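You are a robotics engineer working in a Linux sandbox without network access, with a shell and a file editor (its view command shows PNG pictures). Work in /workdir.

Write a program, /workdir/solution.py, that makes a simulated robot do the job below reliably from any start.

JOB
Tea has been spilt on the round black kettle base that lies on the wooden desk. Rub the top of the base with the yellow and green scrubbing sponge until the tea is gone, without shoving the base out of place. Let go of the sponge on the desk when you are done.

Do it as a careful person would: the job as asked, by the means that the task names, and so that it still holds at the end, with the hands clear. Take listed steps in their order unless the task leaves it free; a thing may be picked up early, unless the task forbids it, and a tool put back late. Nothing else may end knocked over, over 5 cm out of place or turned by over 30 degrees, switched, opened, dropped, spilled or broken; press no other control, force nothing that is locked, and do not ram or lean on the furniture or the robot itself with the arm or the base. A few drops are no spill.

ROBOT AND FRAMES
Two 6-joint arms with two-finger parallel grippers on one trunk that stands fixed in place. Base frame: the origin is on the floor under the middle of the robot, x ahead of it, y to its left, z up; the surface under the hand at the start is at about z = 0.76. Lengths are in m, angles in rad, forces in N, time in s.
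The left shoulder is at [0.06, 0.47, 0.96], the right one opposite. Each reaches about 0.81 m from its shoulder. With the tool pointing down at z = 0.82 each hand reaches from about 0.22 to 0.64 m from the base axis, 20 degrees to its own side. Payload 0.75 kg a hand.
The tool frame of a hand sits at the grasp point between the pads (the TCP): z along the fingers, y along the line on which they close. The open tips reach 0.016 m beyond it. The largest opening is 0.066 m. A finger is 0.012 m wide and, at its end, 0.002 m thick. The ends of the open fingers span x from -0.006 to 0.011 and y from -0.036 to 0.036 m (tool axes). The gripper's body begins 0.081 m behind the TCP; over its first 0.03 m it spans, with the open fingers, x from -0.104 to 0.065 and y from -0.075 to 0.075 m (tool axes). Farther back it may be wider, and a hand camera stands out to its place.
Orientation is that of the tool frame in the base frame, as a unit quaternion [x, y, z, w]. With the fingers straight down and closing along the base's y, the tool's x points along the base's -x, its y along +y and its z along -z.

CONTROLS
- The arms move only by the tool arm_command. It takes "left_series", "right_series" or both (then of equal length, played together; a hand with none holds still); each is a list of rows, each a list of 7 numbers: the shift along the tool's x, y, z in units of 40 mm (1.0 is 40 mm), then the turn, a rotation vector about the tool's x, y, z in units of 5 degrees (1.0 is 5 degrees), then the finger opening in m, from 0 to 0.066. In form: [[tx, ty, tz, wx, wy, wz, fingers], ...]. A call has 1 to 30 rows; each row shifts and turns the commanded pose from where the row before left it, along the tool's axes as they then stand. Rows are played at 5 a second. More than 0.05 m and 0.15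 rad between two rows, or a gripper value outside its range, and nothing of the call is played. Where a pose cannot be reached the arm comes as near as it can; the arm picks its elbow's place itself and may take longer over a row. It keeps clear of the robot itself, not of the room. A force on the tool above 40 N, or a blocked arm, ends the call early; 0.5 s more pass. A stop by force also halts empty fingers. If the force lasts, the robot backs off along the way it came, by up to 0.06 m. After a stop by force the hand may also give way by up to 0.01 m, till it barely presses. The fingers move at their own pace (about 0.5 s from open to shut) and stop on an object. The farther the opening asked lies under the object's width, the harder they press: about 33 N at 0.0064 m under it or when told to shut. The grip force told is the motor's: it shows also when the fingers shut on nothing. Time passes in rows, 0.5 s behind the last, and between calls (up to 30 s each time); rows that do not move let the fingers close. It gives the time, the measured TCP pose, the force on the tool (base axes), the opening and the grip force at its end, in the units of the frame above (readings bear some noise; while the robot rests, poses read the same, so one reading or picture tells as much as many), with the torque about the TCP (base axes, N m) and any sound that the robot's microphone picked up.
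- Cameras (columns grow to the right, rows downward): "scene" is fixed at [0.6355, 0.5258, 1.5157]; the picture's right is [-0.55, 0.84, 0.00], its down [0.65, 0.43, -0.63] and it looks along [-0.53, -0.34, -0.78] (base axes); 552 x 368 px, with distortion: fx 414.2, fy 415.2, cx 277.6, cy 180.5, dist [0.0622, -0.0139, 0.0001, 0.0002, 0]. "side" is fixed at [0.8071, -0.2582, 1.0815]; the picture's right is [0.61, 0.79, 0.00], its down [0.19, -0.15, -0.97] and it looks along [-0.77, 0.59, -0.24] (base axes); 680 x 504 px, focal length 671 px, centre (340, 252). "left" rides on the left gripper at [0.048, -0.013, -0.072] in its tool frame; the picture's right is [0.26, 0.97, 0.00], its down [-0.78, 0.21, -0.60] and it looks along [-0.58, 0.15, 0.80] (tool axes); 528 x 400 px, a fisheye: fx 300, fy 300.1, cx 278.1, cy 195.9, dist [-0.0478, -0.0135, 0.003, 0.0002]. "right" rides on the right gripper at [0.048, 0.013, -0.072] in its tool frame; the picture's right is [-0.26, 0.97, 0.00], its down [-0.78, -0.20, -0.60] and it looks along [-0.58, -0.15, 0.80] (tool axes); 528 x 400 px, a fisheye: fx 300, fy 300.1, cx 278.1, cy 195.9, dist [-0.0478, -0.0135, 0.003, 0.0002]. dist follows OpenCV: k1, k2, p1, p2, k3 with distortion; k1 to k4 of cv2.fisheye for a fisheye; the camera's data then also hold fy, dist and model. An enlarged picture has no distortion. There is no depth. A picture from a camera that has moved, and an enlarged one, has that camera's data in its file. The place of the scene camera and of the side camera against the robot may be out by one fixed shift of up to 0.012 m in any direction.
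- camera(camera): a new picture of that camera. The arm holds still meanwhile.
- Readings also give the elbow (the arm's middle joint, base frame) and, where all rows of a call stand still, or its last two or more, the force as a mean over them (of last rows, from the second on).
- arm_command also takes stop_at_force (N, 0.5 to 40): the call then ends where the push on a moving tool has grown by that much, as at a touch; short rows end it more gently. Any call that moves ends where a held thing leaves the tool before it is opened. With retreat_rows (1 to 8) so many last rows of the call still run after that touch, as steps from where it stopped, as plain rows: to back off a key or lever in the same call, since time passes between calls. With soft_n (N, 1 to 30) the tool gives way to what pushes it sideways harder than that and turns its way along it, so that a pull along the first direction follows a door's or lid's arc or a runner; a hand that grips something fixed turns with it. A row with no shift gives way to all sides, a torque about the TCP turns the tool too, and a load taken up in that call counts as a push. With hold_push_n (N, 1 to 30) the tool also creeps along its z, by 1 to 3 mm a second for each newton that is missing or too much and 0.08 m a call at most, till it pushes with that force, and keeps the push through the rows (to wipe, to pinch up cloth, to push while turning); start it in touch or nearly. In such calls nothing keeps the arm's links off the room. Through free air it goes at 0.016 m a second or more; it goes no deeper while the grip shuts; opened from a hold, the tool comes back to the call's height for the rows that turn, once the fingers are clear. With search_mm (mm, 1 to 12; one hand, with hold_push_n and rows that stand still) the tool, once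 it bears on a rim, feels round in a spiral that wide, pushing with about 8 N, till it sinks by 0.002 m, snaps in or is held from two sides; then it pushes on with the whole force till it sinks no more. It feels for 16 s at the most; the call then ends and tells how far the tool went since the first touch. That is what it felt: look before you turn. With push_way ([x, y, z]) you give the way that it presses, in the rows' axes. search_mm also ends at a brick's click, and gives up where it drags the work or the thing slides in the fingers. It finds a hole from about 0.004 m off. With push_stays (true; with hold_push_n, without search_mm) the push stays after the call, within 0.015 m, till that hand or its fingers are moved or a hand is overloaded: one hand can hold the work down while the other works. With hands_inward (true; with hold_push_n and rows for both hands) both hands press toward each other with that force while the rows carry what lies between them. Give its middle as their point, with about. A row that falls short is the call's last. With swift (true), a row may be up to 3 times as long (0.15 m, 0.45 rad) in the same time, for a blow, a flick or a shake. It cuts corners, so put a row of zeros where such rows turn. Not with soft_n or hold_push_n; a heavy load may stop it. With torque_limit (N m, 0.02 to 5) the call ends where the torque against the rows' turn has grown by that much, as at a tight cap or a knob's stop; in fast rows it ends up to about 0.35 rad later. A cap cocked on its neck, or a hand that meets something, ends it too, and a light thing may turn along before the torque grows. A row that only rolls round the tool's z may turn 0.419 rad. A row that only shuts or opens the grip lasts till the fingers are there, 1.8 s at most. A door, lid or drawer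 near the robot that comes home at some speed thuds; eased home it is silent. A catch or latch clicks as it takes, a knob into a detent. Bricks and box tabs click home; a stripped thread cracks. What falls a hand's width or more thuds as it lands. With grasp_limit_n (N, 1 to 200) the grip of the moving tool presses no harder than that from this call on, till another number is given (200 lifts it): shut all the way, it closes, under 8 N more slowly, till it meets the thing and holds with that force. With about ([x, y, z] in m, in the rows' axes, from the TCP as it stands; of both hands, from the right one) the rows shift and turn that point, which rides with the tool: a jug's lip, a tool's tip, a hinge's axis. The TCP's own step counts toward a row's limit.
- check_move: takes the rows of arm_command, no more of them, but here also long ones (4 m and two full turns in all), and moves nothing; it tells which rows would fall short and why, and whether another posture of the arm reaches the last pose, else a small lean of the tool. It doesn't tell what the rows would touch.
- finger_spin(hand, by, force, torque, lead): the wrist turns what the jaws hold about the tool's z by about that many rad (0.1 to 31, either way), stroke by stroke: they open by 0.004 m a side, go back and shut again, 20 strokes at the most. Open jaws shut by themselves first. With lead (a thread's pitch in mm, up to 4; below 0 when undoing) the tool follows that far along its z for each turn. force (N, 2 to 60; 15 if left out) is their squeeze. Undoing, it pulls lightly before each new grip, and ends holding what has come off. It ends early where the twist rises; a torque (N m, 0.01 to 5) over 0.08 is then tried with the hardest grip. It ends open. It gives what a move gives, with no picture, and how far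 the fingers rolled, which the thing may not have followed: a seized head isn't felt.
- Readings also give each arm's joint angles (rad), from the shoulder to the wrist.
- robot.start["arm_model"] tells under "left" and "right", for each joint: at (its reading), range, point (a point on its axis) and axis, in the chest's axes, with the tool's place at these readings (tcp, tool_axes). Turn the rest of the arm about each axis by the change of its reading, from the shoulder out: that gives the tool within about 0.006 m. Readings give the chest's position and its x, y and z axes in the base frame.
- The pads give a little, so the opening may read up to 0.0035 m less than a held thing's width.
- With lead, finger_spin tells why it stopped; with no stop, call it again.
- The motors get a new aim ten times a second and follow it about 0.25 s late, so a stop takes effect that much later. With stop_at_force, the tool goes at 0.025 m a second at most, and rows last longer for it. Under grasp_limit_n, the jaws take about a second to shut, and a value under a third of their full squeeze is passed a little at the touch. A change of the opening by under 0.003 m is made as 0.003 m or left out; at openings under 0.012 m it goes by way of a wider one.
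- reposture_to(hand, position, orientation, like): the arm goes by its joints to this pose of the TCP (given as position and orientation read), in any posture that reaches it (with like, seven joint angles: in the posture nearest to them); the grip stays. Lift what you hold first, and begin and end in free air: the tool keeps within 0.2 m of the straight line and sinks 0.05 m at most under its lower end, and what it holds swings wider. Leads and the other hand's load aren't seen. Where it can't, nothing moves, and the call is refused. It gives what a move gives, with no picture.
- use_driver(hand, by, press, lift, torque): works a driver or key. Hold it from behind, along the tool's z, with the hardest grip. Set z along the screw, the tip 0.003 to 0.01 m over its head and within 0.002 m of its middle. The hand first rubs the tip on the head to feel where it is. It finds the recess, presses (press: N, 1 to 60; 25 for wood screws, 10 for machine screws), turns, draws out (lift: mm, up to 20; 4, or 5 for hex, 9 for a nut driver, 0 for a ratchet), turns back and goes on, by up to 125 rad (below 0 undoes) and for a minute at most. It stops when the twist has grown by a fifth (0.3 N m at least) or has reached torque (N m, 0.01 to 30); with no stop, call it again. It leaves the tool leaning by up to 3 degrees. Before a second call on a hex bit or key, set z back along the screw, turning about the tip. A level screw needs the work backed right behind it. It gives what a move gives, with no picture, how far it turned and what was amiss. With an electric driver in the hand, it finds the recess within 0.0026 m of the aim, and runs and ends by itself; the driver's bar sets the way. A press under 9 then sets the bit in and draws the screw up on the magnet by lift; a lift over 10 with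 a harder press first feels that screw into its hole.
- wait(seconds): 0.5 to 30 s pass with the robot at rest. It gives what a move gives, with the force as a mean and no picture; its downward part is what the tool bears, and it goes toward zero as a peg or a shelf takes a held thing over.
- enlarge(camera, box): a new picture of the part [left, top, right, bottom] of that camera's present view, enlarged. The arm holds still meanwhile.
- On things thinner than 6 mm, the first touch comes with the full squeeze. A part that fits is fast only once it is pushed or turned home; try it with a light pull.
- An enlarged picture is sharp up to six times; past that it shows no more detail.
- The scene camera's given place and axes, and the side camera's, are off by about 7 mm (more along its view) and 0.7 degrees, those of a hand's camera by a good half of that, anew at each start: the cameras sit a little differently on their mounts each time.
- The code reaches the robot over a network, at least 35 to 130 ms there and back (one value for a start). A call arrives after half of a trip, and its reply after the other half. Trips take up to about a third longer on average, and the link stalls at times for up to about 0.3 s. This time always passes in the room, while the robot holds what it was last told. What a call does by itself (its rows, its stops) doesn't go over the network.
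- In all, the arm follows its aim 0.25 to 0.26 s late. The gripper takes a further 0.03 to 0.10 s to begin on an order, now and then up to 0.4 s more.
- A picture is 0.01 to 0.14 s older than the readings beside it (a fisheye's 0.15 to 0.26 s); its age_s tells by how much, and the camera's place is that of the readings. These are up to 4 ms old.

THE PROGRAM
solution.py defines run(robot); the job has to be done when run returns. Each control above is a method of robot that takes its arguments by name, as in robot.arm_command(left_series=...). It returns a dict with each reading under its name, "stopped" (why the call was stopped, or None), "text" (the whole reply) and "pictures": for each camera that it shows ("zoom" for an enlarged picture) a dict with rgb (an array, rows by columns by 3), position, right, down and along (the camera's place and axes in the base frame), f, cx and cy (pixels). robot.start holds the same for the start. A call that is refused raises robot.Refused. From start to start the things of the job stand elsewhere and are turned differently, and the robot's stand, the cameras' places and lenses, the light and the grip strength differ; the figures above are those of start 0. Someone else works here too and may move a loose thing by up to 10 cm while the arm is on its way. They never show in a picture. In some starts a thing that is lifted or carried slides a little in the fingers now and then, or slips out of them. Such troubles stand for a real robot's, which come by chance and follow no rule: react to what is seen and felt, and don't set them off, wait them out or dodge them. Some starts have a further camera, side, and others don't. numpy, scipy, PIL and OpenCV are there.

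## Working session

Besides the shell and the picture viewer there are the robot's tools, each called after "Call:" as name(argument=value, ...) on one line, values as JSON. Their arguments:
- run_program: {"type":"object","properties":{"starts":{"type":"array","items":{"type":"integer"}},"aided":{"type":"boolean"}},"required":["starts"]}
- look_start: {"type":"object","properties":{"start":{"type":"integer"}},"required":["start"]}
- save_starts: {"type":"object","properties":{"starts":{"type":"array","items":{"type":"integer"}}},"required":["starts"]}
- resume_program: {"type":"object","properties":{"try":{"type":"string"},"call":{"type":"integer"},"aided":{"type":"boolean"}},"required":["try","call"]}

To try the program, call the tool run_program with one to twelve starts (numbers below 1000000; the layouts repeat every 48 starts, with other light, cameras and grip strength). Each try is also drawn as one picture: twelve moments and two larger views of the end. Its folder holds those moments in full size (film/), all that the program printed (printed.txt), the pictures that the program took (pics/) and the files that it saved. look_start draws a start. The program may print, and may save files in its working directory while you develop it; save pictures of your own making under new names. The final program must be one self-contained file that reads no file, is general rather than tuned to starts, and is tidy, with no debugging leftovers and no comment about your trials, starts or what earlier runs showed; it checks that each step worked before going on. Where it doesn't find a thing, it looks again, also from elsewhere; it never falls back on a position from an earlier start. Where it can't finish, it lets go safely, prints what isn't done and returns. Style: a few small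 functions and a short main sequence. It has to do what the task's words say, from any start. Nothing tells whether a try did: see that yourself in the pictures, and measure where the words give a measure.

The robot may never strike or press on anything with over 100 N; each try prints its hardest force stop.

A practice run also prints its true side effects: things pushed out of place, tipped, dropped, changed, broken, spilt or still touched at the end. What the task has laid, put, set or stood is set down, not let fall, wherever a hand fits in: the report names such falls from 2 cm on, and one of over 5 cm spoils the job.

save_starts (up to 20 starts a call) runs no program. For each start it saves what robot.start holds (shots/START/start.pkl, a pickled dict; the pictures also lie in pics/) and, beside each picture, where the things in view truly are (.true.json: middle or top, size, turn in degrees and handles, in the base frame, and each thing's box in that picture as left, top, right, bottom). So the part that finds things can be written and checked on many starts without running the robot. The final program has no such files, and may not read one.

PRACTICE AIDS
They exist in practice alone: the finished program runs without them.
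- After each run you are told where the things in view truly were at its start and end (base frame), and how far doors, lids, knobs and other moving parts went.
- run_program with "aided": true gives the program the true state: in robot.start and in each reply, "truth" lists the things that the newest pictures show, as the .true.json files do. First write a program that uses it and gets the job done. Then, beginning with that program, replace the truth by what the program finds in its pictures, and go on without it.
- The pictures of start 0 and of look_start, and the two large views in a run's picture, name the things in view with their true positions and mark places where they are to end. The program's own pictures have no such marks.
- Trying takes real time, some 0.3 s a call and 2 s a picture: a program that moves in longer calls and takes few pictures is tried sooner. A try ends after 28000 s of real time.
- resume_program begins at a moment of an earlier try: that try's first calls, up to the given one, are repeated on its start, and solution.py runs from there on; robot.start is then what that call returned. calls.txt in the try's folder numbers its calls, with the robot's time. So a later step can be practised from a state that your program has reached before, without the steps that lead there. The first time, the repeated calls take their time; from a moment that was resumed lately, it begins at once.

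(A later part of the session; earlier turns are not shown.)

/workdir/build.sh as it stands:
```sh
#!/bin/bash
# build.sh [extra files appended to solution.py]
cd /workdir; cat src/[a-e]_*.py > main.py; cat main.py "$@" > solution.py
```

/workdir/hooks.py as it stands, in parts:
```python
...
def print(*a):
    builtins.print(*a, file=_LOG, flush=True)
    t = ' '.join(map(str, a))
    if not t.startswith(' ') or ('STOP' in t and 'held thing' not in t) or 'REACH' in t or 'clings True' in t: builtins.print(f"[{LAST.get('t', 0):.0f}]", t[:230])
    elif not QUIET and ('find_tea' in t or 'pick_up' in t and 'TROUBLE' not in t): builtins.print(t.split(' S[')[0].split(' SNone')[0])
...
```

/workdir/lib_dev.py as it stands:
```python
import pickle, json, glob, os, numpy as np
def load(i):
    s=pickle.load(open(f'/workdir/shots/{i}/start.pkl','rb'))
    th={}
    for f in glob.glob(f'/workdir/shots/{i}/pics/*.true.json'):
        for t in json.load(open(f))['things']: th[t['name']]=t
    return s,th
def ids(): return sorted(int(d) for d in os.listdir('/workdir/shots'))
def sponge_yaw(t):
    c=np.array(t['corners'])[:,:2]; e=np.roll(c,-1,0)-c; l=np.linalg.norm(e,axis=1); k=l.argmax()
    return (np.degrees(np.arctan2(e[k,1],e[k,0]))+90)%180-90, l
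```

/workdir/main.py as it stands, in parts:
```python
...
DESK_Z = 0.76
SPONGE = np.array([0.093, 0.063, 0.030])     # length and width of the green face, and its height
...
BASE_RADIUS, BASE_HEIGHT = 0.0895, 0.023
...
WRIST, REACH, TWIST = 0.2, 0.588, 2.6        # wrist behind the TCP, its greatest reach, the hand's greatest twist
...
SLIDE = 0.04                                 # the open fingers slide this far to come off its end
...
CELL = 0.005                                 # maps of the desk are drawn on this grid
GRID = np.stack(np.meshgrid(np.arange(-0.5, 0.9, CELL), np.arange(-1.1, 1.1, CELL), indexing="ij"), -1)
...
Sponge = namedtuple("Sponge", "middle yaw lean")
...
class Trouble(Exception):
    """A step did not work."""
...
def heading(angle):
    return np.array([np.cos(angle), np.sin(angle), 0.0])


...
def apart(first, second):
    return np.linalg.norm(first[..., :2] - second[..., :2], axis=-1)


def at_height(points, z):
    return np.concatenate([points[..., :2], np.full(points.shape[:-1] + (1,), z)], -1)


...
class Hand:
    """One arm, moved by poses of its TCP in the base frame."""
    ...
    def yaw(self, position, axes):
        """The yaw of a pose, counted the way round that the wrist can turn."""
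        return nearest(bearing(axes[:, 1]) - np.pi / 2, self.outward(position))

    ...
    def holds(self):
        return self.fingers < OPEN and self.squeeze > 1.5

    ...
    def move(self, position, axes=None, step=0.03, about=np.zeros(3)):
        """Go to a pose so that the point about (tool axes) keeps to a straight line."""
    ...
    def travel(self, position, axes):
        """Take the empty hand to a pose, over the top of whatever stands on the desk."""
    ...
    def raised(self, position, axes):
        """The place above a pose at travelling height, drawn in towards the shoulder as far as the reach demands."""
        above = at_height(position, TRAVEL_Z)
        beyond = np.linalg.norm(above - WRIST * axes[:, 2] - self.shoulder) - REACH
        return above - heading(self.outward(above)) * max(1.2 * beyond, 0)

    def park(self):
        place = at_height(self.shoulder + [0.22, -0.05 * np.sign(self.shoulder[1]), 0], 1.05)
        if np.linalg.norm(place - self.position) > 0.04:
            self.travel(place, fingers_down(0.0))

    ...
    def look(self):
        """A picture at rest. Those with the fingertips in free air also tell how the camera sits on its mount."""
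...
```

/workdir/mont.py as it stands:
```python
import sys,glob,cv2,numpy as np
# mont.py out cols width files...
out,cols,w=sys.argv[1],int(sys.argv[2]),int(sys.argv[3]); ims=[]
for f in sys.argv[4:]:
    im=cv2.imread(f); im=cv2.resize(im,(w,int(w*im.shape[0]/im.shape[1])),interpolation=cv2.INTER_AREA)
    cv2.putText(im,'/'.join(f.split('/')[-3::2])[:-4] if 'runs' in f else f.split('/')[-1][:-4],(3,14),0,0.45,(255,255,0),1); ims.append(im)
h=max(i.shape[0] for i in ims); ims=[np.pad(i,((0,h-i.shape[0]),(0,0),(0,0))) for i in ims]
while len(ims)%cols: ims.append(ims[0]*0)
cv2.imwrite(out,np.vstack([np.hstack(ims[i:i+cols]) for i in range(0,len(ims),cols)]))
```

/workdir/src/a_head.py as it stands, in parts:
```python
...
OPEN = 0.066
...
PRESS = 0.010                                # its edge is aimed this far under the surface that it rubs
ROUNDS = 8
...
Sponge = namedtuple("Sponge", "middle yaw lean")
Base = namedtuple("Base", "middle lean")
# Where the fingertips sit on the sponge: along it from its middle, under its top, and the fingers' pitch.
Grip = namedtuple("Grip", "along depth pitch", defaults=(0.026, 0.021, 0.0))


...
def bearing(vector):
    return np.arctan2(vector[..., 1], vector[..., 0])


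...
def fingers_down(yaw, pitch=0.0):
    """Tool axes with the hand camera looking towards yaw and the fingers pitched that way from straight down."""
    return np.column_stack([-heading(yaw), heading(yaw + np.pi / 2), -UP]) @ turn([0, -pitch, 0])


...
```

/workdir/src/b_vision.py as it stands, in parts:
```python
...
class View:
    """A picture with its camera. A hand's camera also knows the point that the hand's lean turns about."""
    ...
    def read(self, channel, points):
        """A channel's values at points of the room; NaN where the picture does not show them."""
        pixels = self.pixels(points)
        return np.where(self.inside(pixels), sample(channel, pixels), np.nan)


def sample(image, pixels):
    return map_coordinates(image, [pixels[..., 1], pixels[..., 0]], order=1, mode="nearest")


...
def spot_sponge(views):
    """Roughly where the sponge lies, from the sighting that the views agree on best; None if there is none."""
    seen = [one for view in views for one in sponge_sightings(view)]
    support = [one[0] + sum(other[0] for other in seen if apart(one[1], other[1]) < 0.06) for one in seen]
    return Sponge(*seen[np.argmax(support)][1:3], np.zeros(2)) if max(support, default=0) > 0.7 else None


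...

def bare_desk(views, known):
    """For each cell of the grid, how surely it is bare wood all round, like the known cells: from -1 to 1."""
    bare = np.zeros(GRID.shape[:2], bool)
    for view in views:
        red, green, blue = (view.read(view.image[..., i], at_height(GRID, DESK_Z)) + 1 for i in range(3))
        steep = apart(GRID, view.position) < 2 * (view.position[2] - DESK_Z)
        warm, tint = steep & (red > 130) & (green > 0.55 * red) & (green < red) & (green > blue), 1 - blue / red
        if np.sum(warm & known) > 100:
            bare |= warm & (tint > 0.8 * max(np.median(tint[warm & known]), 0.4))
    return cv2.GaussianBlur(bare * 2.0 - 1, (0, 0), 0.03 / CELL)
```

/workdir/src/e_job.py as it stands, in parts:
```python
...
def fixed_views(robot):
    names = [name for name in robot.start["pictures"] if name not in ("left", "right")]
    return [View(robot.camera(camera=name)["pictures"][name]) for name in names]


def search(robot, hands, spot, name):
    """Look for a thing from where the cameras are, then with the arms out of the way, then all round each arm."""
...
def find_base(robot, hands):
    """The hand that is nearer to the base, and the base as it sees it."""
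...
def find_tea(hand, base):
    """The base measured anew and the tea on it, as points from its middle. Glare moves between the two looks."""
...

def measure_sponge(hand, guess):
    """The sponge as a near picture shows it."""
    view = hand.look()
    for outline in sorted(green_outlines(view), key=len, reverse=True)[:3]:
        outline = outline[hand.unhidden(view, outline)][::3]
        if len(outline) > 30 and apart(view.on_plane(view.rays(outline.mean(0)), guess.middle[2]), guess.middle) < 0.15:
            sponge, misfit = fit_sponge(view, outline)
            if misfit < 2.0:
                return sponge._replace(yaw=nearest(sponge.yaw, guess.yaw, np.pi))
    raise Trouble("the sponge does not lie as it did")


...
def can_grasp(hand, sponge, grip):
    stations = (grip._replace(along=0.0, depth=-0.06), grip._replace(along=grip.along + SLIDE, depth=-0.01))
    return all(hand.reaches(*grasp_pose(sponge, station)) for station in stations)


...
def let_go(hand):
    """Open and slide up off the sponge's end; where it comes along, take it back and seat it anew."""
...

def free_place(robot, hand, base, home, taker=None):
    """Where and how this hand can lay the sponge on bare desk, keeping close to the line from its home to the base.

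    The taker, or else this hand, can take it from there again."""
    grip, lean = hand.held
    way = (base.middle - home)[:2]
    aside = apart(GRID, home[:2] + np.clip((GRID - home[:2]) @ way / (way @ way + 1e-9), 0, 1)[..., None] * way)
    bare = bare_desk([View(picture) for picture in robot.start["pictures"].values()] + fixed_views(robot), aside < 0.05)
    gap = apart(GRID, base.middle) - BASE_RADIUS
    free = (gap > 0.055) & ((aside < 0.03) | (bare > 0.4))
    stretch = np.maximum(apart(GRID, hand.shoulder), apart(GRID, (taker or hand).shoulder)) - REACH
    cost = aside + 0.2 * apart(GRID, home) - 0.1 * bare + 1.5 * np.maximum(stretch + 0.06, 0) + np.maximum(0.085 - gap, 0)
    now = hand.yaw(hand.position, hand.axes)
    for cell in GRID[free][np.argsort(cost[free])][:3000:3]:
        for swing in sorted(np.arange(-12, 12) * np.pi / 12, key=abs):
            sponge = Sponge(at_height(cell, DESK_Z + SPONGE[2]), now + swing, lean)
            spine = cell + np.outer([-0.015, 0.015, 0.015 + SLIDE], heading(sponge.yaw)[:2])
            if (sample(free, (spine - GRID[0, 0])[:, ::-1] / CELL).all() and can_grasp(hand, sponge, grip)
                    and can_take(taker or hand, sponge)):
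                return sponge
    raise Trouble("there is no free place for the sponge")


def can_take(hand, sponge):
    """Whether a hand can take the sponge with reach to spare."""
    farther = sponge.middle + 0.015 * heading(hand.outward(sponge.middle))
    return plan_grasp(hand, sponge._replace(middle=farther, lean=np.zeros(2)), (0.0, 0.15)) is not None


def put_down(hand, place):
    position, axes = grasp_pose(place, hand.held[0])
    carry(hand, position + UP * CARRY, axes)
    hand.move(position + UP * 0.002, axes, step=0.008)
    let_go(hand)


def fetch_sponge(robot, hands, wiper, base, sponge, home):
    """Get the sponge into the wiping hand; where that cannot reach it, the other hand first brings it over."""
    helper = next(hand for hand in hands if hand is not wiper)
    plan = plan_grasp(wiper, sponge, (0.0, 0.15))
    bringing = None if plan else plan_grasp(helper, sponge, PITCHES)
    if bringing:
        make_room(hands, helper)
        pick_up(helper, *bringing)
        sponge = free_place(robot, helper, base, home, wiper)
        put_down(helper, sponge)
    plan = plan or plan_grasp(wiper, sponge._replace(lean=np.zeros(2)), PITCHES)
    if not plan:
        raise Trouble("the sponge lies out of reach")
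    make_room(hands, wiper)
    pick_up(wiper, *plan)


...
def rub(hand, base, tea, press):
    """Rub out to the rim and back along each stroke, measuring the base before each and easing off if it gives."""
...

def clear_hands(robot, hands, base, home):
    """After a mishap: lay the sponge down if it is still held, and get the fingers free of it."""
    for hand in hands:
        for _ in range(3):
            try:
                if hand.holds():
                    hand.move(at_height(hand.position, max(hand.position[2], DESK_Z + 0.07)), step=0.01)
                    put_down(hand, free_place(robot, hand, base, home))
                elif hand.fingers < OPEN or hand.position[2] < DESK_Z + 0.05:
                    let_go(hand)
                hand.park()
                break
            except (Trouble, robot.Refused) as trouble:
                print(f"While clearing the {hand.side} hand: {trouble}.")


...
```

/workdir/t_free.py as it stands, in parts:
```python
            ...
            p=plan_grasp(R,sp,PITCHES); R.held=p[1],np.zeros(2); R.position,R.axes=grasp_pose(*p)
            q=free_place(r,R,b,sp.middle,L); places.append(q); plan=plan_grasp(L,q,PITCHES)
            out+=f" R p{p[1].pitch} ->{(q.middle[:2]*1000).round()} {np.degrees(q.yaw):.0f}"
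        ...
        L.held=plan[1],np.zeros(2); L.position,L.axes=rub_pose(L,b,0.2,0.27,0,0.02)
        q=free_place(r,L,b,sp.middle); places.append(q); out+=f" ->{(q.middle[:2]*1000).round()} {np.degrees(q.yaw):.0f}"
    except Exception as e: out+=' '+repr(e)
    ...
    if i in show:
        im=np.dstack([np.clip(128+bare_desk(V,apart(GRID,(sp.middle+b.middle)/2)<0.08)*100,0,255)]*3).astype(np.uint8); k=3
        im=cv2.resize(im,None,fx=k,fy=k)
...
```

View /workdir/my/a.png

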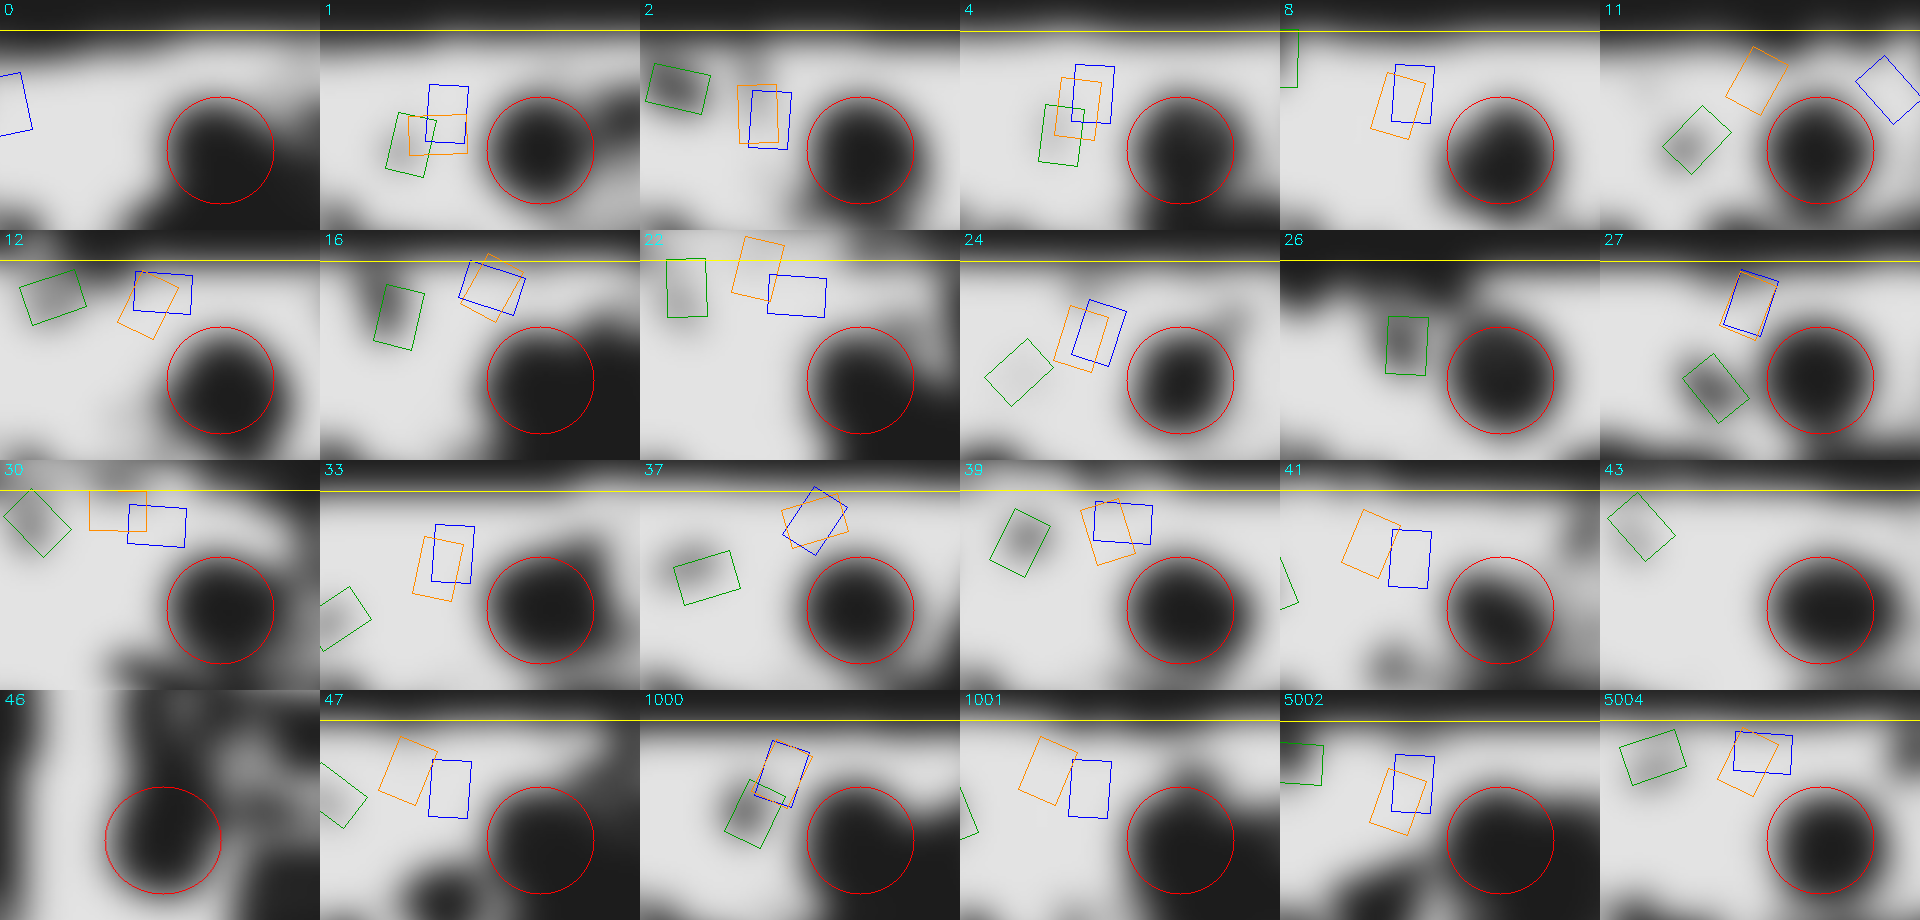

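```bash
cd /workdir && python3 mont.py my/a.png 3 528 shots/22/pics/000_{scene,left,right}.png shots/26/pics/000_{scene,left,right}.png shots/43/pics/000_{scene,left,right}.png
```

```text
(no output)
```

View /workdir/my/a.png

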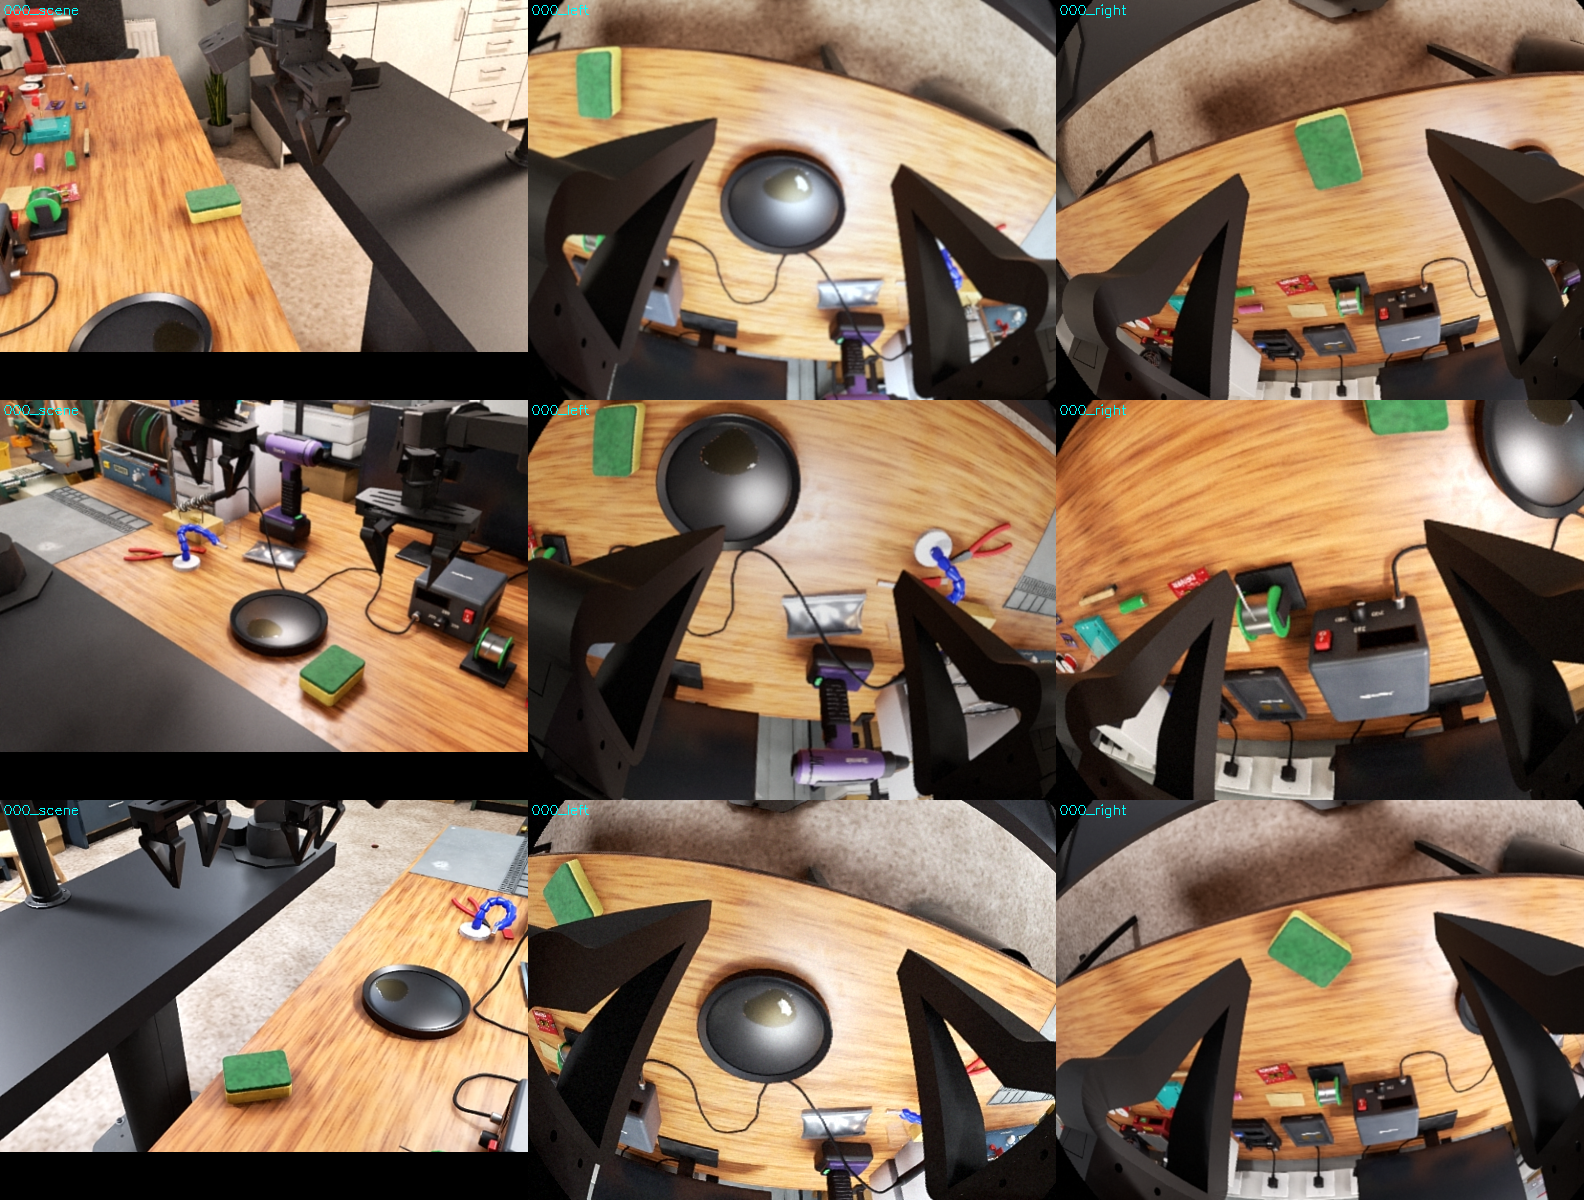

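```bash
cd /workdir && python3 - <<'E'
s=open('src/b_vision.py').read()
old=s[s.index("def bare_desk("):]
new='''def bare_desk(views, known):
    """For each cell of the grid, how surely it is bare wood all round, like the known cells: from -1 to 1."""
    bare = np.zeros(GRID.shape[:2], bool)
    for view in views:
        red, green, blue = (view.read(view.image[..., i], at_height(GRID, DESK_Z)) for i in range(3))
        steep = apart(GRID, view.position) < 2 * (view.position[2] - DESK_Z)
        warm = steep & (red - blue > 50) & (green > 0.55 * red) & (green < red) & (green > blue)
        if np.sum(warm & known) > 100:
            bare |= warm & (red - blue > 0.72 * np.median((red - blue)[warm & known]))
    return cv2.GaussianBlur(bare * 2.0 - 1, (0, 0), 0.03 / CELL)


'''
s=s.replace(old,new); open('src/b_vision.py','w').write(s)
E
./build.sh hooks.py; python3 t_free.py; cat > t_bare.py <<'E'
from main import *
from lib_dev import *
# how far beyond the true edge the map says desk, per start
out=[]
for i in ids():
    s,t=load(i)
    if i%48==46 or 'kettle base' not in t: continue
    V=[View(p) for p in s['pictures'].values()]; sp=spot_sponge(V); b=np.array(t['kettle base']['centre'])
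    way=(b-sp.middle)[:2]; home=sp.middle
    aside = apart(GRID, home[:2] + np.clip((GRID - home[:2]) @ way / (way @ way + 1e-9), 0, 1)[..., None] * way)
    m=bare_desk(V,aside<0.05); col=m[:,np.argmin(abs(GRID[0,:,1]))]; xs=GRID[:,0,0]
    ok=xs[(col>0.4)&(xs>0.1)]
    out.append((i,int(round((ok.min()-(b[0]-0.2))*1000)) if len(ok) else None))
print(out)
E
python3 t_bare.py
```

```text
26 B[390.  70.] S[333. -85.] Trouble('there is no free place for the sponge') 2.4
43 B[540. 170.] S[ 402. -128.] Trouble('there is no free place for the sponge') 2.7
[(0, 55), (1, 35), (2, 40), (3, 15), (4, 15), (5, 305), (6, 40), (7, 60), (8, 30), (9, 25), (10, 50), (11, 65), (12, 15), (13, 35), (14, 15), (15, 80), (16, 10), (17, 35), (18, 35), (19, 15), (20, 45), (21, 30), (22, -60), (23, 60), (24, 25), (25, 25), (26, 270), (27, 240), (28, 55), (29, 20), (30, 20), (31, 30), (32, 15), (33, 20), (34, 40), (35, 25), (36, 20), (37, 5), (38, 25), (39, 15), (40, 30), (41, 20), (42, 25), (43, 15), (44, 30), (45, 90), (47, 30), (48, 85), (49, 60), (96, 50), (97, 35), (144, 35), (1000, 35), (1001, 15), (5002, 40), (5003, 15), (5004, 20)]
```

```bash
cd /workdir && cat > t_b2.py <<'E'
from main import *
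from lib_dev import *
np.set_printoptions(linewidth=200)
for i in (22,37,16):
    s,t=load(i); e=t['kettle base']['centre'][0]-0.2
    for k,p in s['pictures'].items():
        v=View(p); P=np.array([[e+d,0,DESK_Z] for d in np.arange(-0.09,0.1,0.02)])
        c=np.stack([v.read(v.image[...,j],P) for j in range(3)],1)
        print(i,k,' '.join('-' if np.isnan(r) else f"{r:.0f},{g:.0f},{b:.0f}" for r,g,b in c))
E
python3 t_b2.py
```

```text
22 scene 224,192,164 223,192,162 210,176,145 214,177,146 217,183,151 217,168,122 248,176,95 251,184,104 250,182,104 232,151,81
22 right 161,124,97 145,105,79 135,94,69 114,74,51 116,73,51 106,62,40 225,187,149 219,181,151 228,194,167 225,192,165
22 left - - 179,151,125 134,98,74 126,88,65 230,184,118 227,184,114 235,201,137 231,193,126 210,157,99
22 side 149,135,131 90,59,40 129,84,50 144,97,65 91,44,25 219,149,96 255,224,197 254,223,198 253,222,198 254,220,199
37 scene 18,10,7 28,23,20 47,41,39 38,34,33 203,146,100 234,200,176 237,195,162 235,203,183 235,202,181 219,207,206
37 right - - - - - - - - - -
37 left - - - - - - - - 237,177,106 249,198,129
37 side 41,34,32 226,214,201 217,204,190 210,196,181 200,184,166 229,164,88 231,166,88 235,179,96 236,175,94 235,178,101
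16 scene 28,24,28 205,199,194 199,189,183 196,189,180 195,179,166 207,152,94 191,130,87 220,168,103 193,132,83 213,161,99
16 right - - - - - - - - - 210,161,114
16 left - - - - - - - - 245,176,103 251,188,121
16 side 65,60,62 65,61,63 34,26,24 51,51,55 177,118,84 220,170,131 226,176,137 218,175,150 227,187,166 196,134,87
```

```bash
cd /workdir && python3 - <<'E'
s=open('src/b_vision.py').read()
old=s[s.index("def bare_desk("):]
new='''def bare_desk(views):
    """For each cell of the grid, how surely the desk round it is bare wood, from -1 to 1."""
    bare = np.zeros(GRID.shape[:2], bool)
    for view in views:
        red, green, blue = (view.read(view.image[..., i], at_height(GRID, DESK_Z)) for i in range(3))
        steep = apart(GRID, view.position) < 2 * (view.position[2] - DESK_Z)
        bare |= steep & (red - blue > 85) & (green > 0.55 * red) & (green < red) & (green > blue)
    return cv2.GaussianBlur(bare * 2.0 - 1, (0, 0), 0.03 / CELL)


'''
s=s.replace(old,new); open('src/b_vision.py','w').write(s)
E
sed -i 's/, aside < 0.05)/)/' src/e_job.py; sed -i 's/bare_desk(V,aside<0.05)/bare_desk(V)/' t_bare.py; sed -i 's/bare_desk(V,apart(GRID,(sp.middle+b.middle)\/2)<0.08)/bare_desk(V)/' t_free.py; ./build.sh hooks.py; python3 t_bare.py
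```

```text
[(0, 55), (1, 40), (2, 120), (3, 15), (4, 15), (5, 245), (6, 40), (7, 60), (8, 35), (9, 25), (10, 60), (11, 65), (12, 30), (13, 35), (14, 15), (15, 80), (16, 10), (17, 35), (18, 35), (19, 15), (20, 45), (21, 30), (22, 20), (23, 60), (24, 45), (25, 25), (26, 275), (27, 15), (28, 55), (29, 30), (30, 20), (31, 105), (32, 20), (33, 20), (34, 40), (35, 25), (36, 25), (37, 5), (38, 25), (39, 15), (40, 35), (41, 20), (42, 30), (43, 15), (44, 30), (45, 95), (47, 30), (48, 85), (49, 60), (96, 55), (97, 35), (144, 35), (1000, 35), (1001, 15), (5002, 45), (5003, 15), (5004, 20)]
```

```bash
cd /workdir && python3 - <<'E'
s=open('src/e_job.py').read()
s=s.replace("stations = (grip._replace(along=0.0, depth=-0.06), grip","stations = (grip._replace(along=0.0, depth=-0.014), grip")
old=s[s.index("def free_place("):s.index("def can_take(")]
new='''def free_place(views, hand, base, home, taker):
    """Where and how this hand can lay the sponge on bare desk for a taker, near the line from its home to the base."""
    grip, lean = hand.held
    way = (base.middle - home)[:2]
    aside = apart(GRID, home[:2] + np.clip((GRID - home[:2]) @ way / (way @ way + 1e-9), 0, 1)[..., None] * way)
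    bare, gap = bare_desk(views), apart(GRID, base.middle) - BASE_RADIUS
    stretch = np.maximum(apart(GRID, hand.shoulder), apart(GRID, taker.shoulder)) - REACH
    cost = aside + 0.2 * apart(GRID, home) - 0.1 * bare + np.maximum(stretch + 0.06, 0) + np.maximum(0.085 - gap, 0)
    free = (gap > 0.055) & ((aside < 0.035) | (bare > 0.4))
    usable, now = free & (stretch < 0.01), hand.yaw(hand.position, hand.axes)
    for cell in GRID[usable][np.argsort(cost[usable])][:2000]:
        for swing in sorted(np.arange(-12, 12) * np.pi / 12, key=abs):
            sponge = Sponge(at_height(cell, DESK_Z + SPONGE[2]), now + swing, lean)
            spine = cell + np.outer([-0.015, 0.015, 0.015 + SLIDE], heading(sponge.yaw)[:2])
            if (sample(free, (spine - GRID[0, 0])[:, ::-1] / CELL).all()
                    and can_grasp(hand, sponge, grip) and can_take(taker, sponge)):
                return sponge
    raise Trouble("there is no free place for the sponge")


'''
s=s.replace(old,new); open('src/e_job.py','w').write(s)
E
sed -i 's/free_place(r,R,b,sp.middle,L)/free_place(V,R,b,sp.middle,L)/; s/free_place(r,L,b,sp.middle)/free_place(V,L,b,sp.middle,L)/' t_free.py; ./build.sh hooks.py; python3 t_free.py
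```

```text
26 B[390.  70.] S[333. -85.] Trouble('there is no free place for the sponge') 0.2
```

View /workdir/my/a.png

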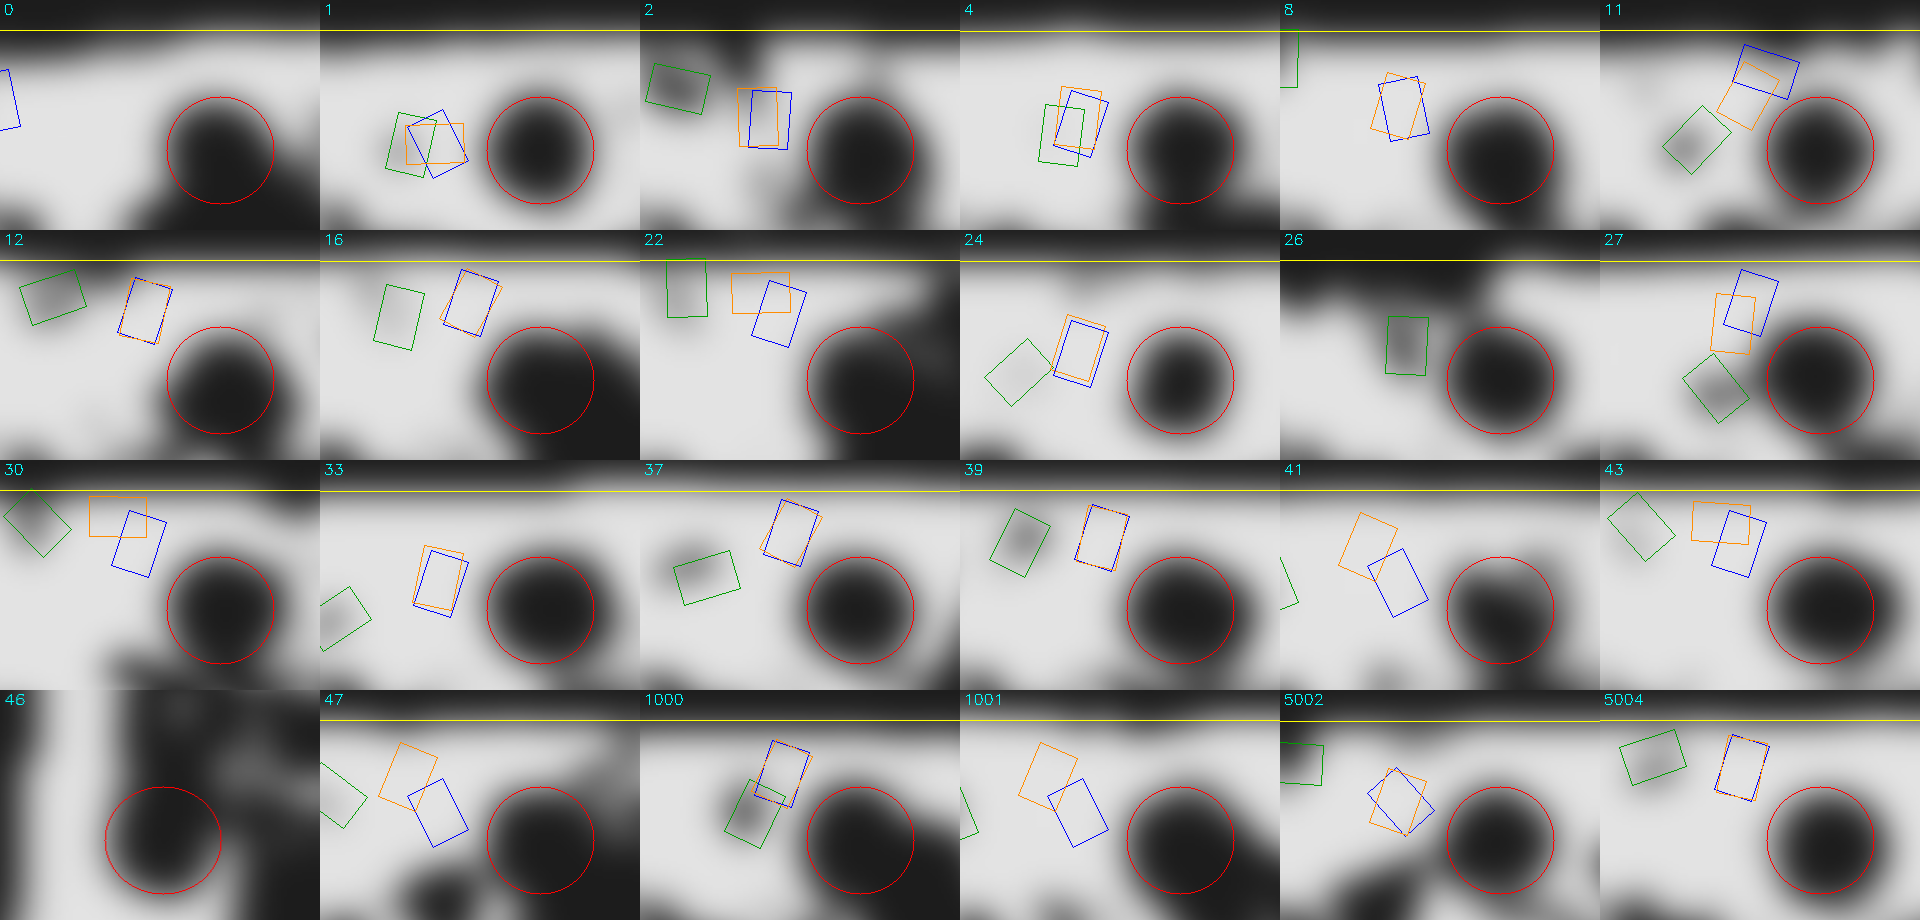

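```bash
cd /workdir && python3 - <<'E'
s=open('src/a_head.py').read()
s=s.replace('''Base = namedtuple("Base", "middle lean")
''','''Base = namedtuple("Base", "middle lean")
# Where the sponge first lay, and a map of the bare wood.
Desk = namedtuple("Desk", "home bare")
''')
open('src/a_head.py','w').write(s)
s=open('src/e_job.py').read()
s=s.replace('''def free_place(views, hand, base, home, taker):
    """Where and how this hand can lay the sponge on bare desk for a taker, near the line from its home to the base."""
    grip, lean = hand.held
''','''def free_place(desk, base, hand, taker):
    """Where and how this hand can lay the sponge on bare desk for a taker, near the line from its home to the base."""
    (grip, lean), (home, bare) = hand.held, desk
''').replace("    bare, gap = bare_desk(views), apart(GRID, base.middle) - BASE_RADIUS\n","    gap = apart(GRID, base.middle) - BASE_RADIUS\n")
s=s.replace('''def measure_sponge(''','''def map_desk(robot, hand, base, sponge):
    """Look over the desk between the sponge and the base, from its near edge on."""
    between = (base.middle + sponge.middle) / 2
    axes = fingers_down(bearing(between))
    hand.travel(hand.raised(between - 0.14 * heading(bearing(between)), axes), axes)
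    views = [View(picture) for picture in robot.start["pictures"].values()] + fixed_views(robot) + [hand.look()]
    return Desk(sponge.middle, bare_desk(views))


def measure_sponge(''')
s=s.replace("def fetch_sponge(robot, hands, wiper, base, sponge, home):","def fetch_sponge(hands, wiper, desk, base, sponge):").replace("free_place(robot, helper, base, home, wiper)","free_place(desk, base, helper, wiper)")
s=s[:s.index("def clear_hands(")]+'''def clear_hands(hands, desk, base):
    """After a mishap: lay the sponge down if it is still held, and get the fingers free of it."""
    for hand in hands:
        for _ in range(3):
            try:
                if hand.holds() and hand.held:
                    hand.move(at_height(hand.position, max(hand.position[2], DESK_Z + 0.075)), step=0.01)
                    put_down(hand, free_place(desk, base, hand, hand))
                elif hand.fingers < OPEN or hand.position[2] < DESK_Z + 0.05:
                    let_go(hand)
                hand.park()
                break
            except (Trouble, robot_refused(hand)) as trouble:
                print(f"While clearing the {hand.side} hand: {trouble}.")


def run(robot):
    hands = [Hand(robot, "left"), Hand(robot, "right")]
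    desk, base, rubs, undone = None, None, 0, "the tea is not wiped up"
    for round_ in range(ROUNDS + 1):
        try:
            wiper, base = find_base(robot, hands)
            base, tea = find_tea(wiper, base)
            clean = rubs and not len(tea)
            undone = "the sponge is not seen to lie on the desk" if clean else "the tea is not wiped up"
            sponge = search(robot, hands, spot_sponge, "sponge")
            if clean and apart(sponge.middle, base.middle) > BASE_RADIUS + 0.03:
                wiper.park()
                print("The tea is gone and the sponge lies on the desk.")
                return
            if round_ < ROUNDS:
                desk = desk or map_desk(robot, wiper, base, sponge)
                fetch_sponge(hands, wiper, desk, base, sponge)
                if not clean:
                    base, rubs = rub(wiper, base, tea, PRESS + 0.002 * min(rubs, 2)), rubs + 1
                put_down(wiper, free_place(desk, base, wiper, wiper))
        except (Trouble, robot.Refused) as trouble:
            print(f"Beginning again: {trouble}.")
            clear_hands(hands, desk, base)
    clear_hands(hands, desk, base)
    print(f"Not done: {undone}.")
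'''
s=s.replace("robot_refused(hand)","hand.robot.Refused")
open('src/e_job.py','w').write(s)
E
./build.sh hooks.py
```

```text
(no output)
```

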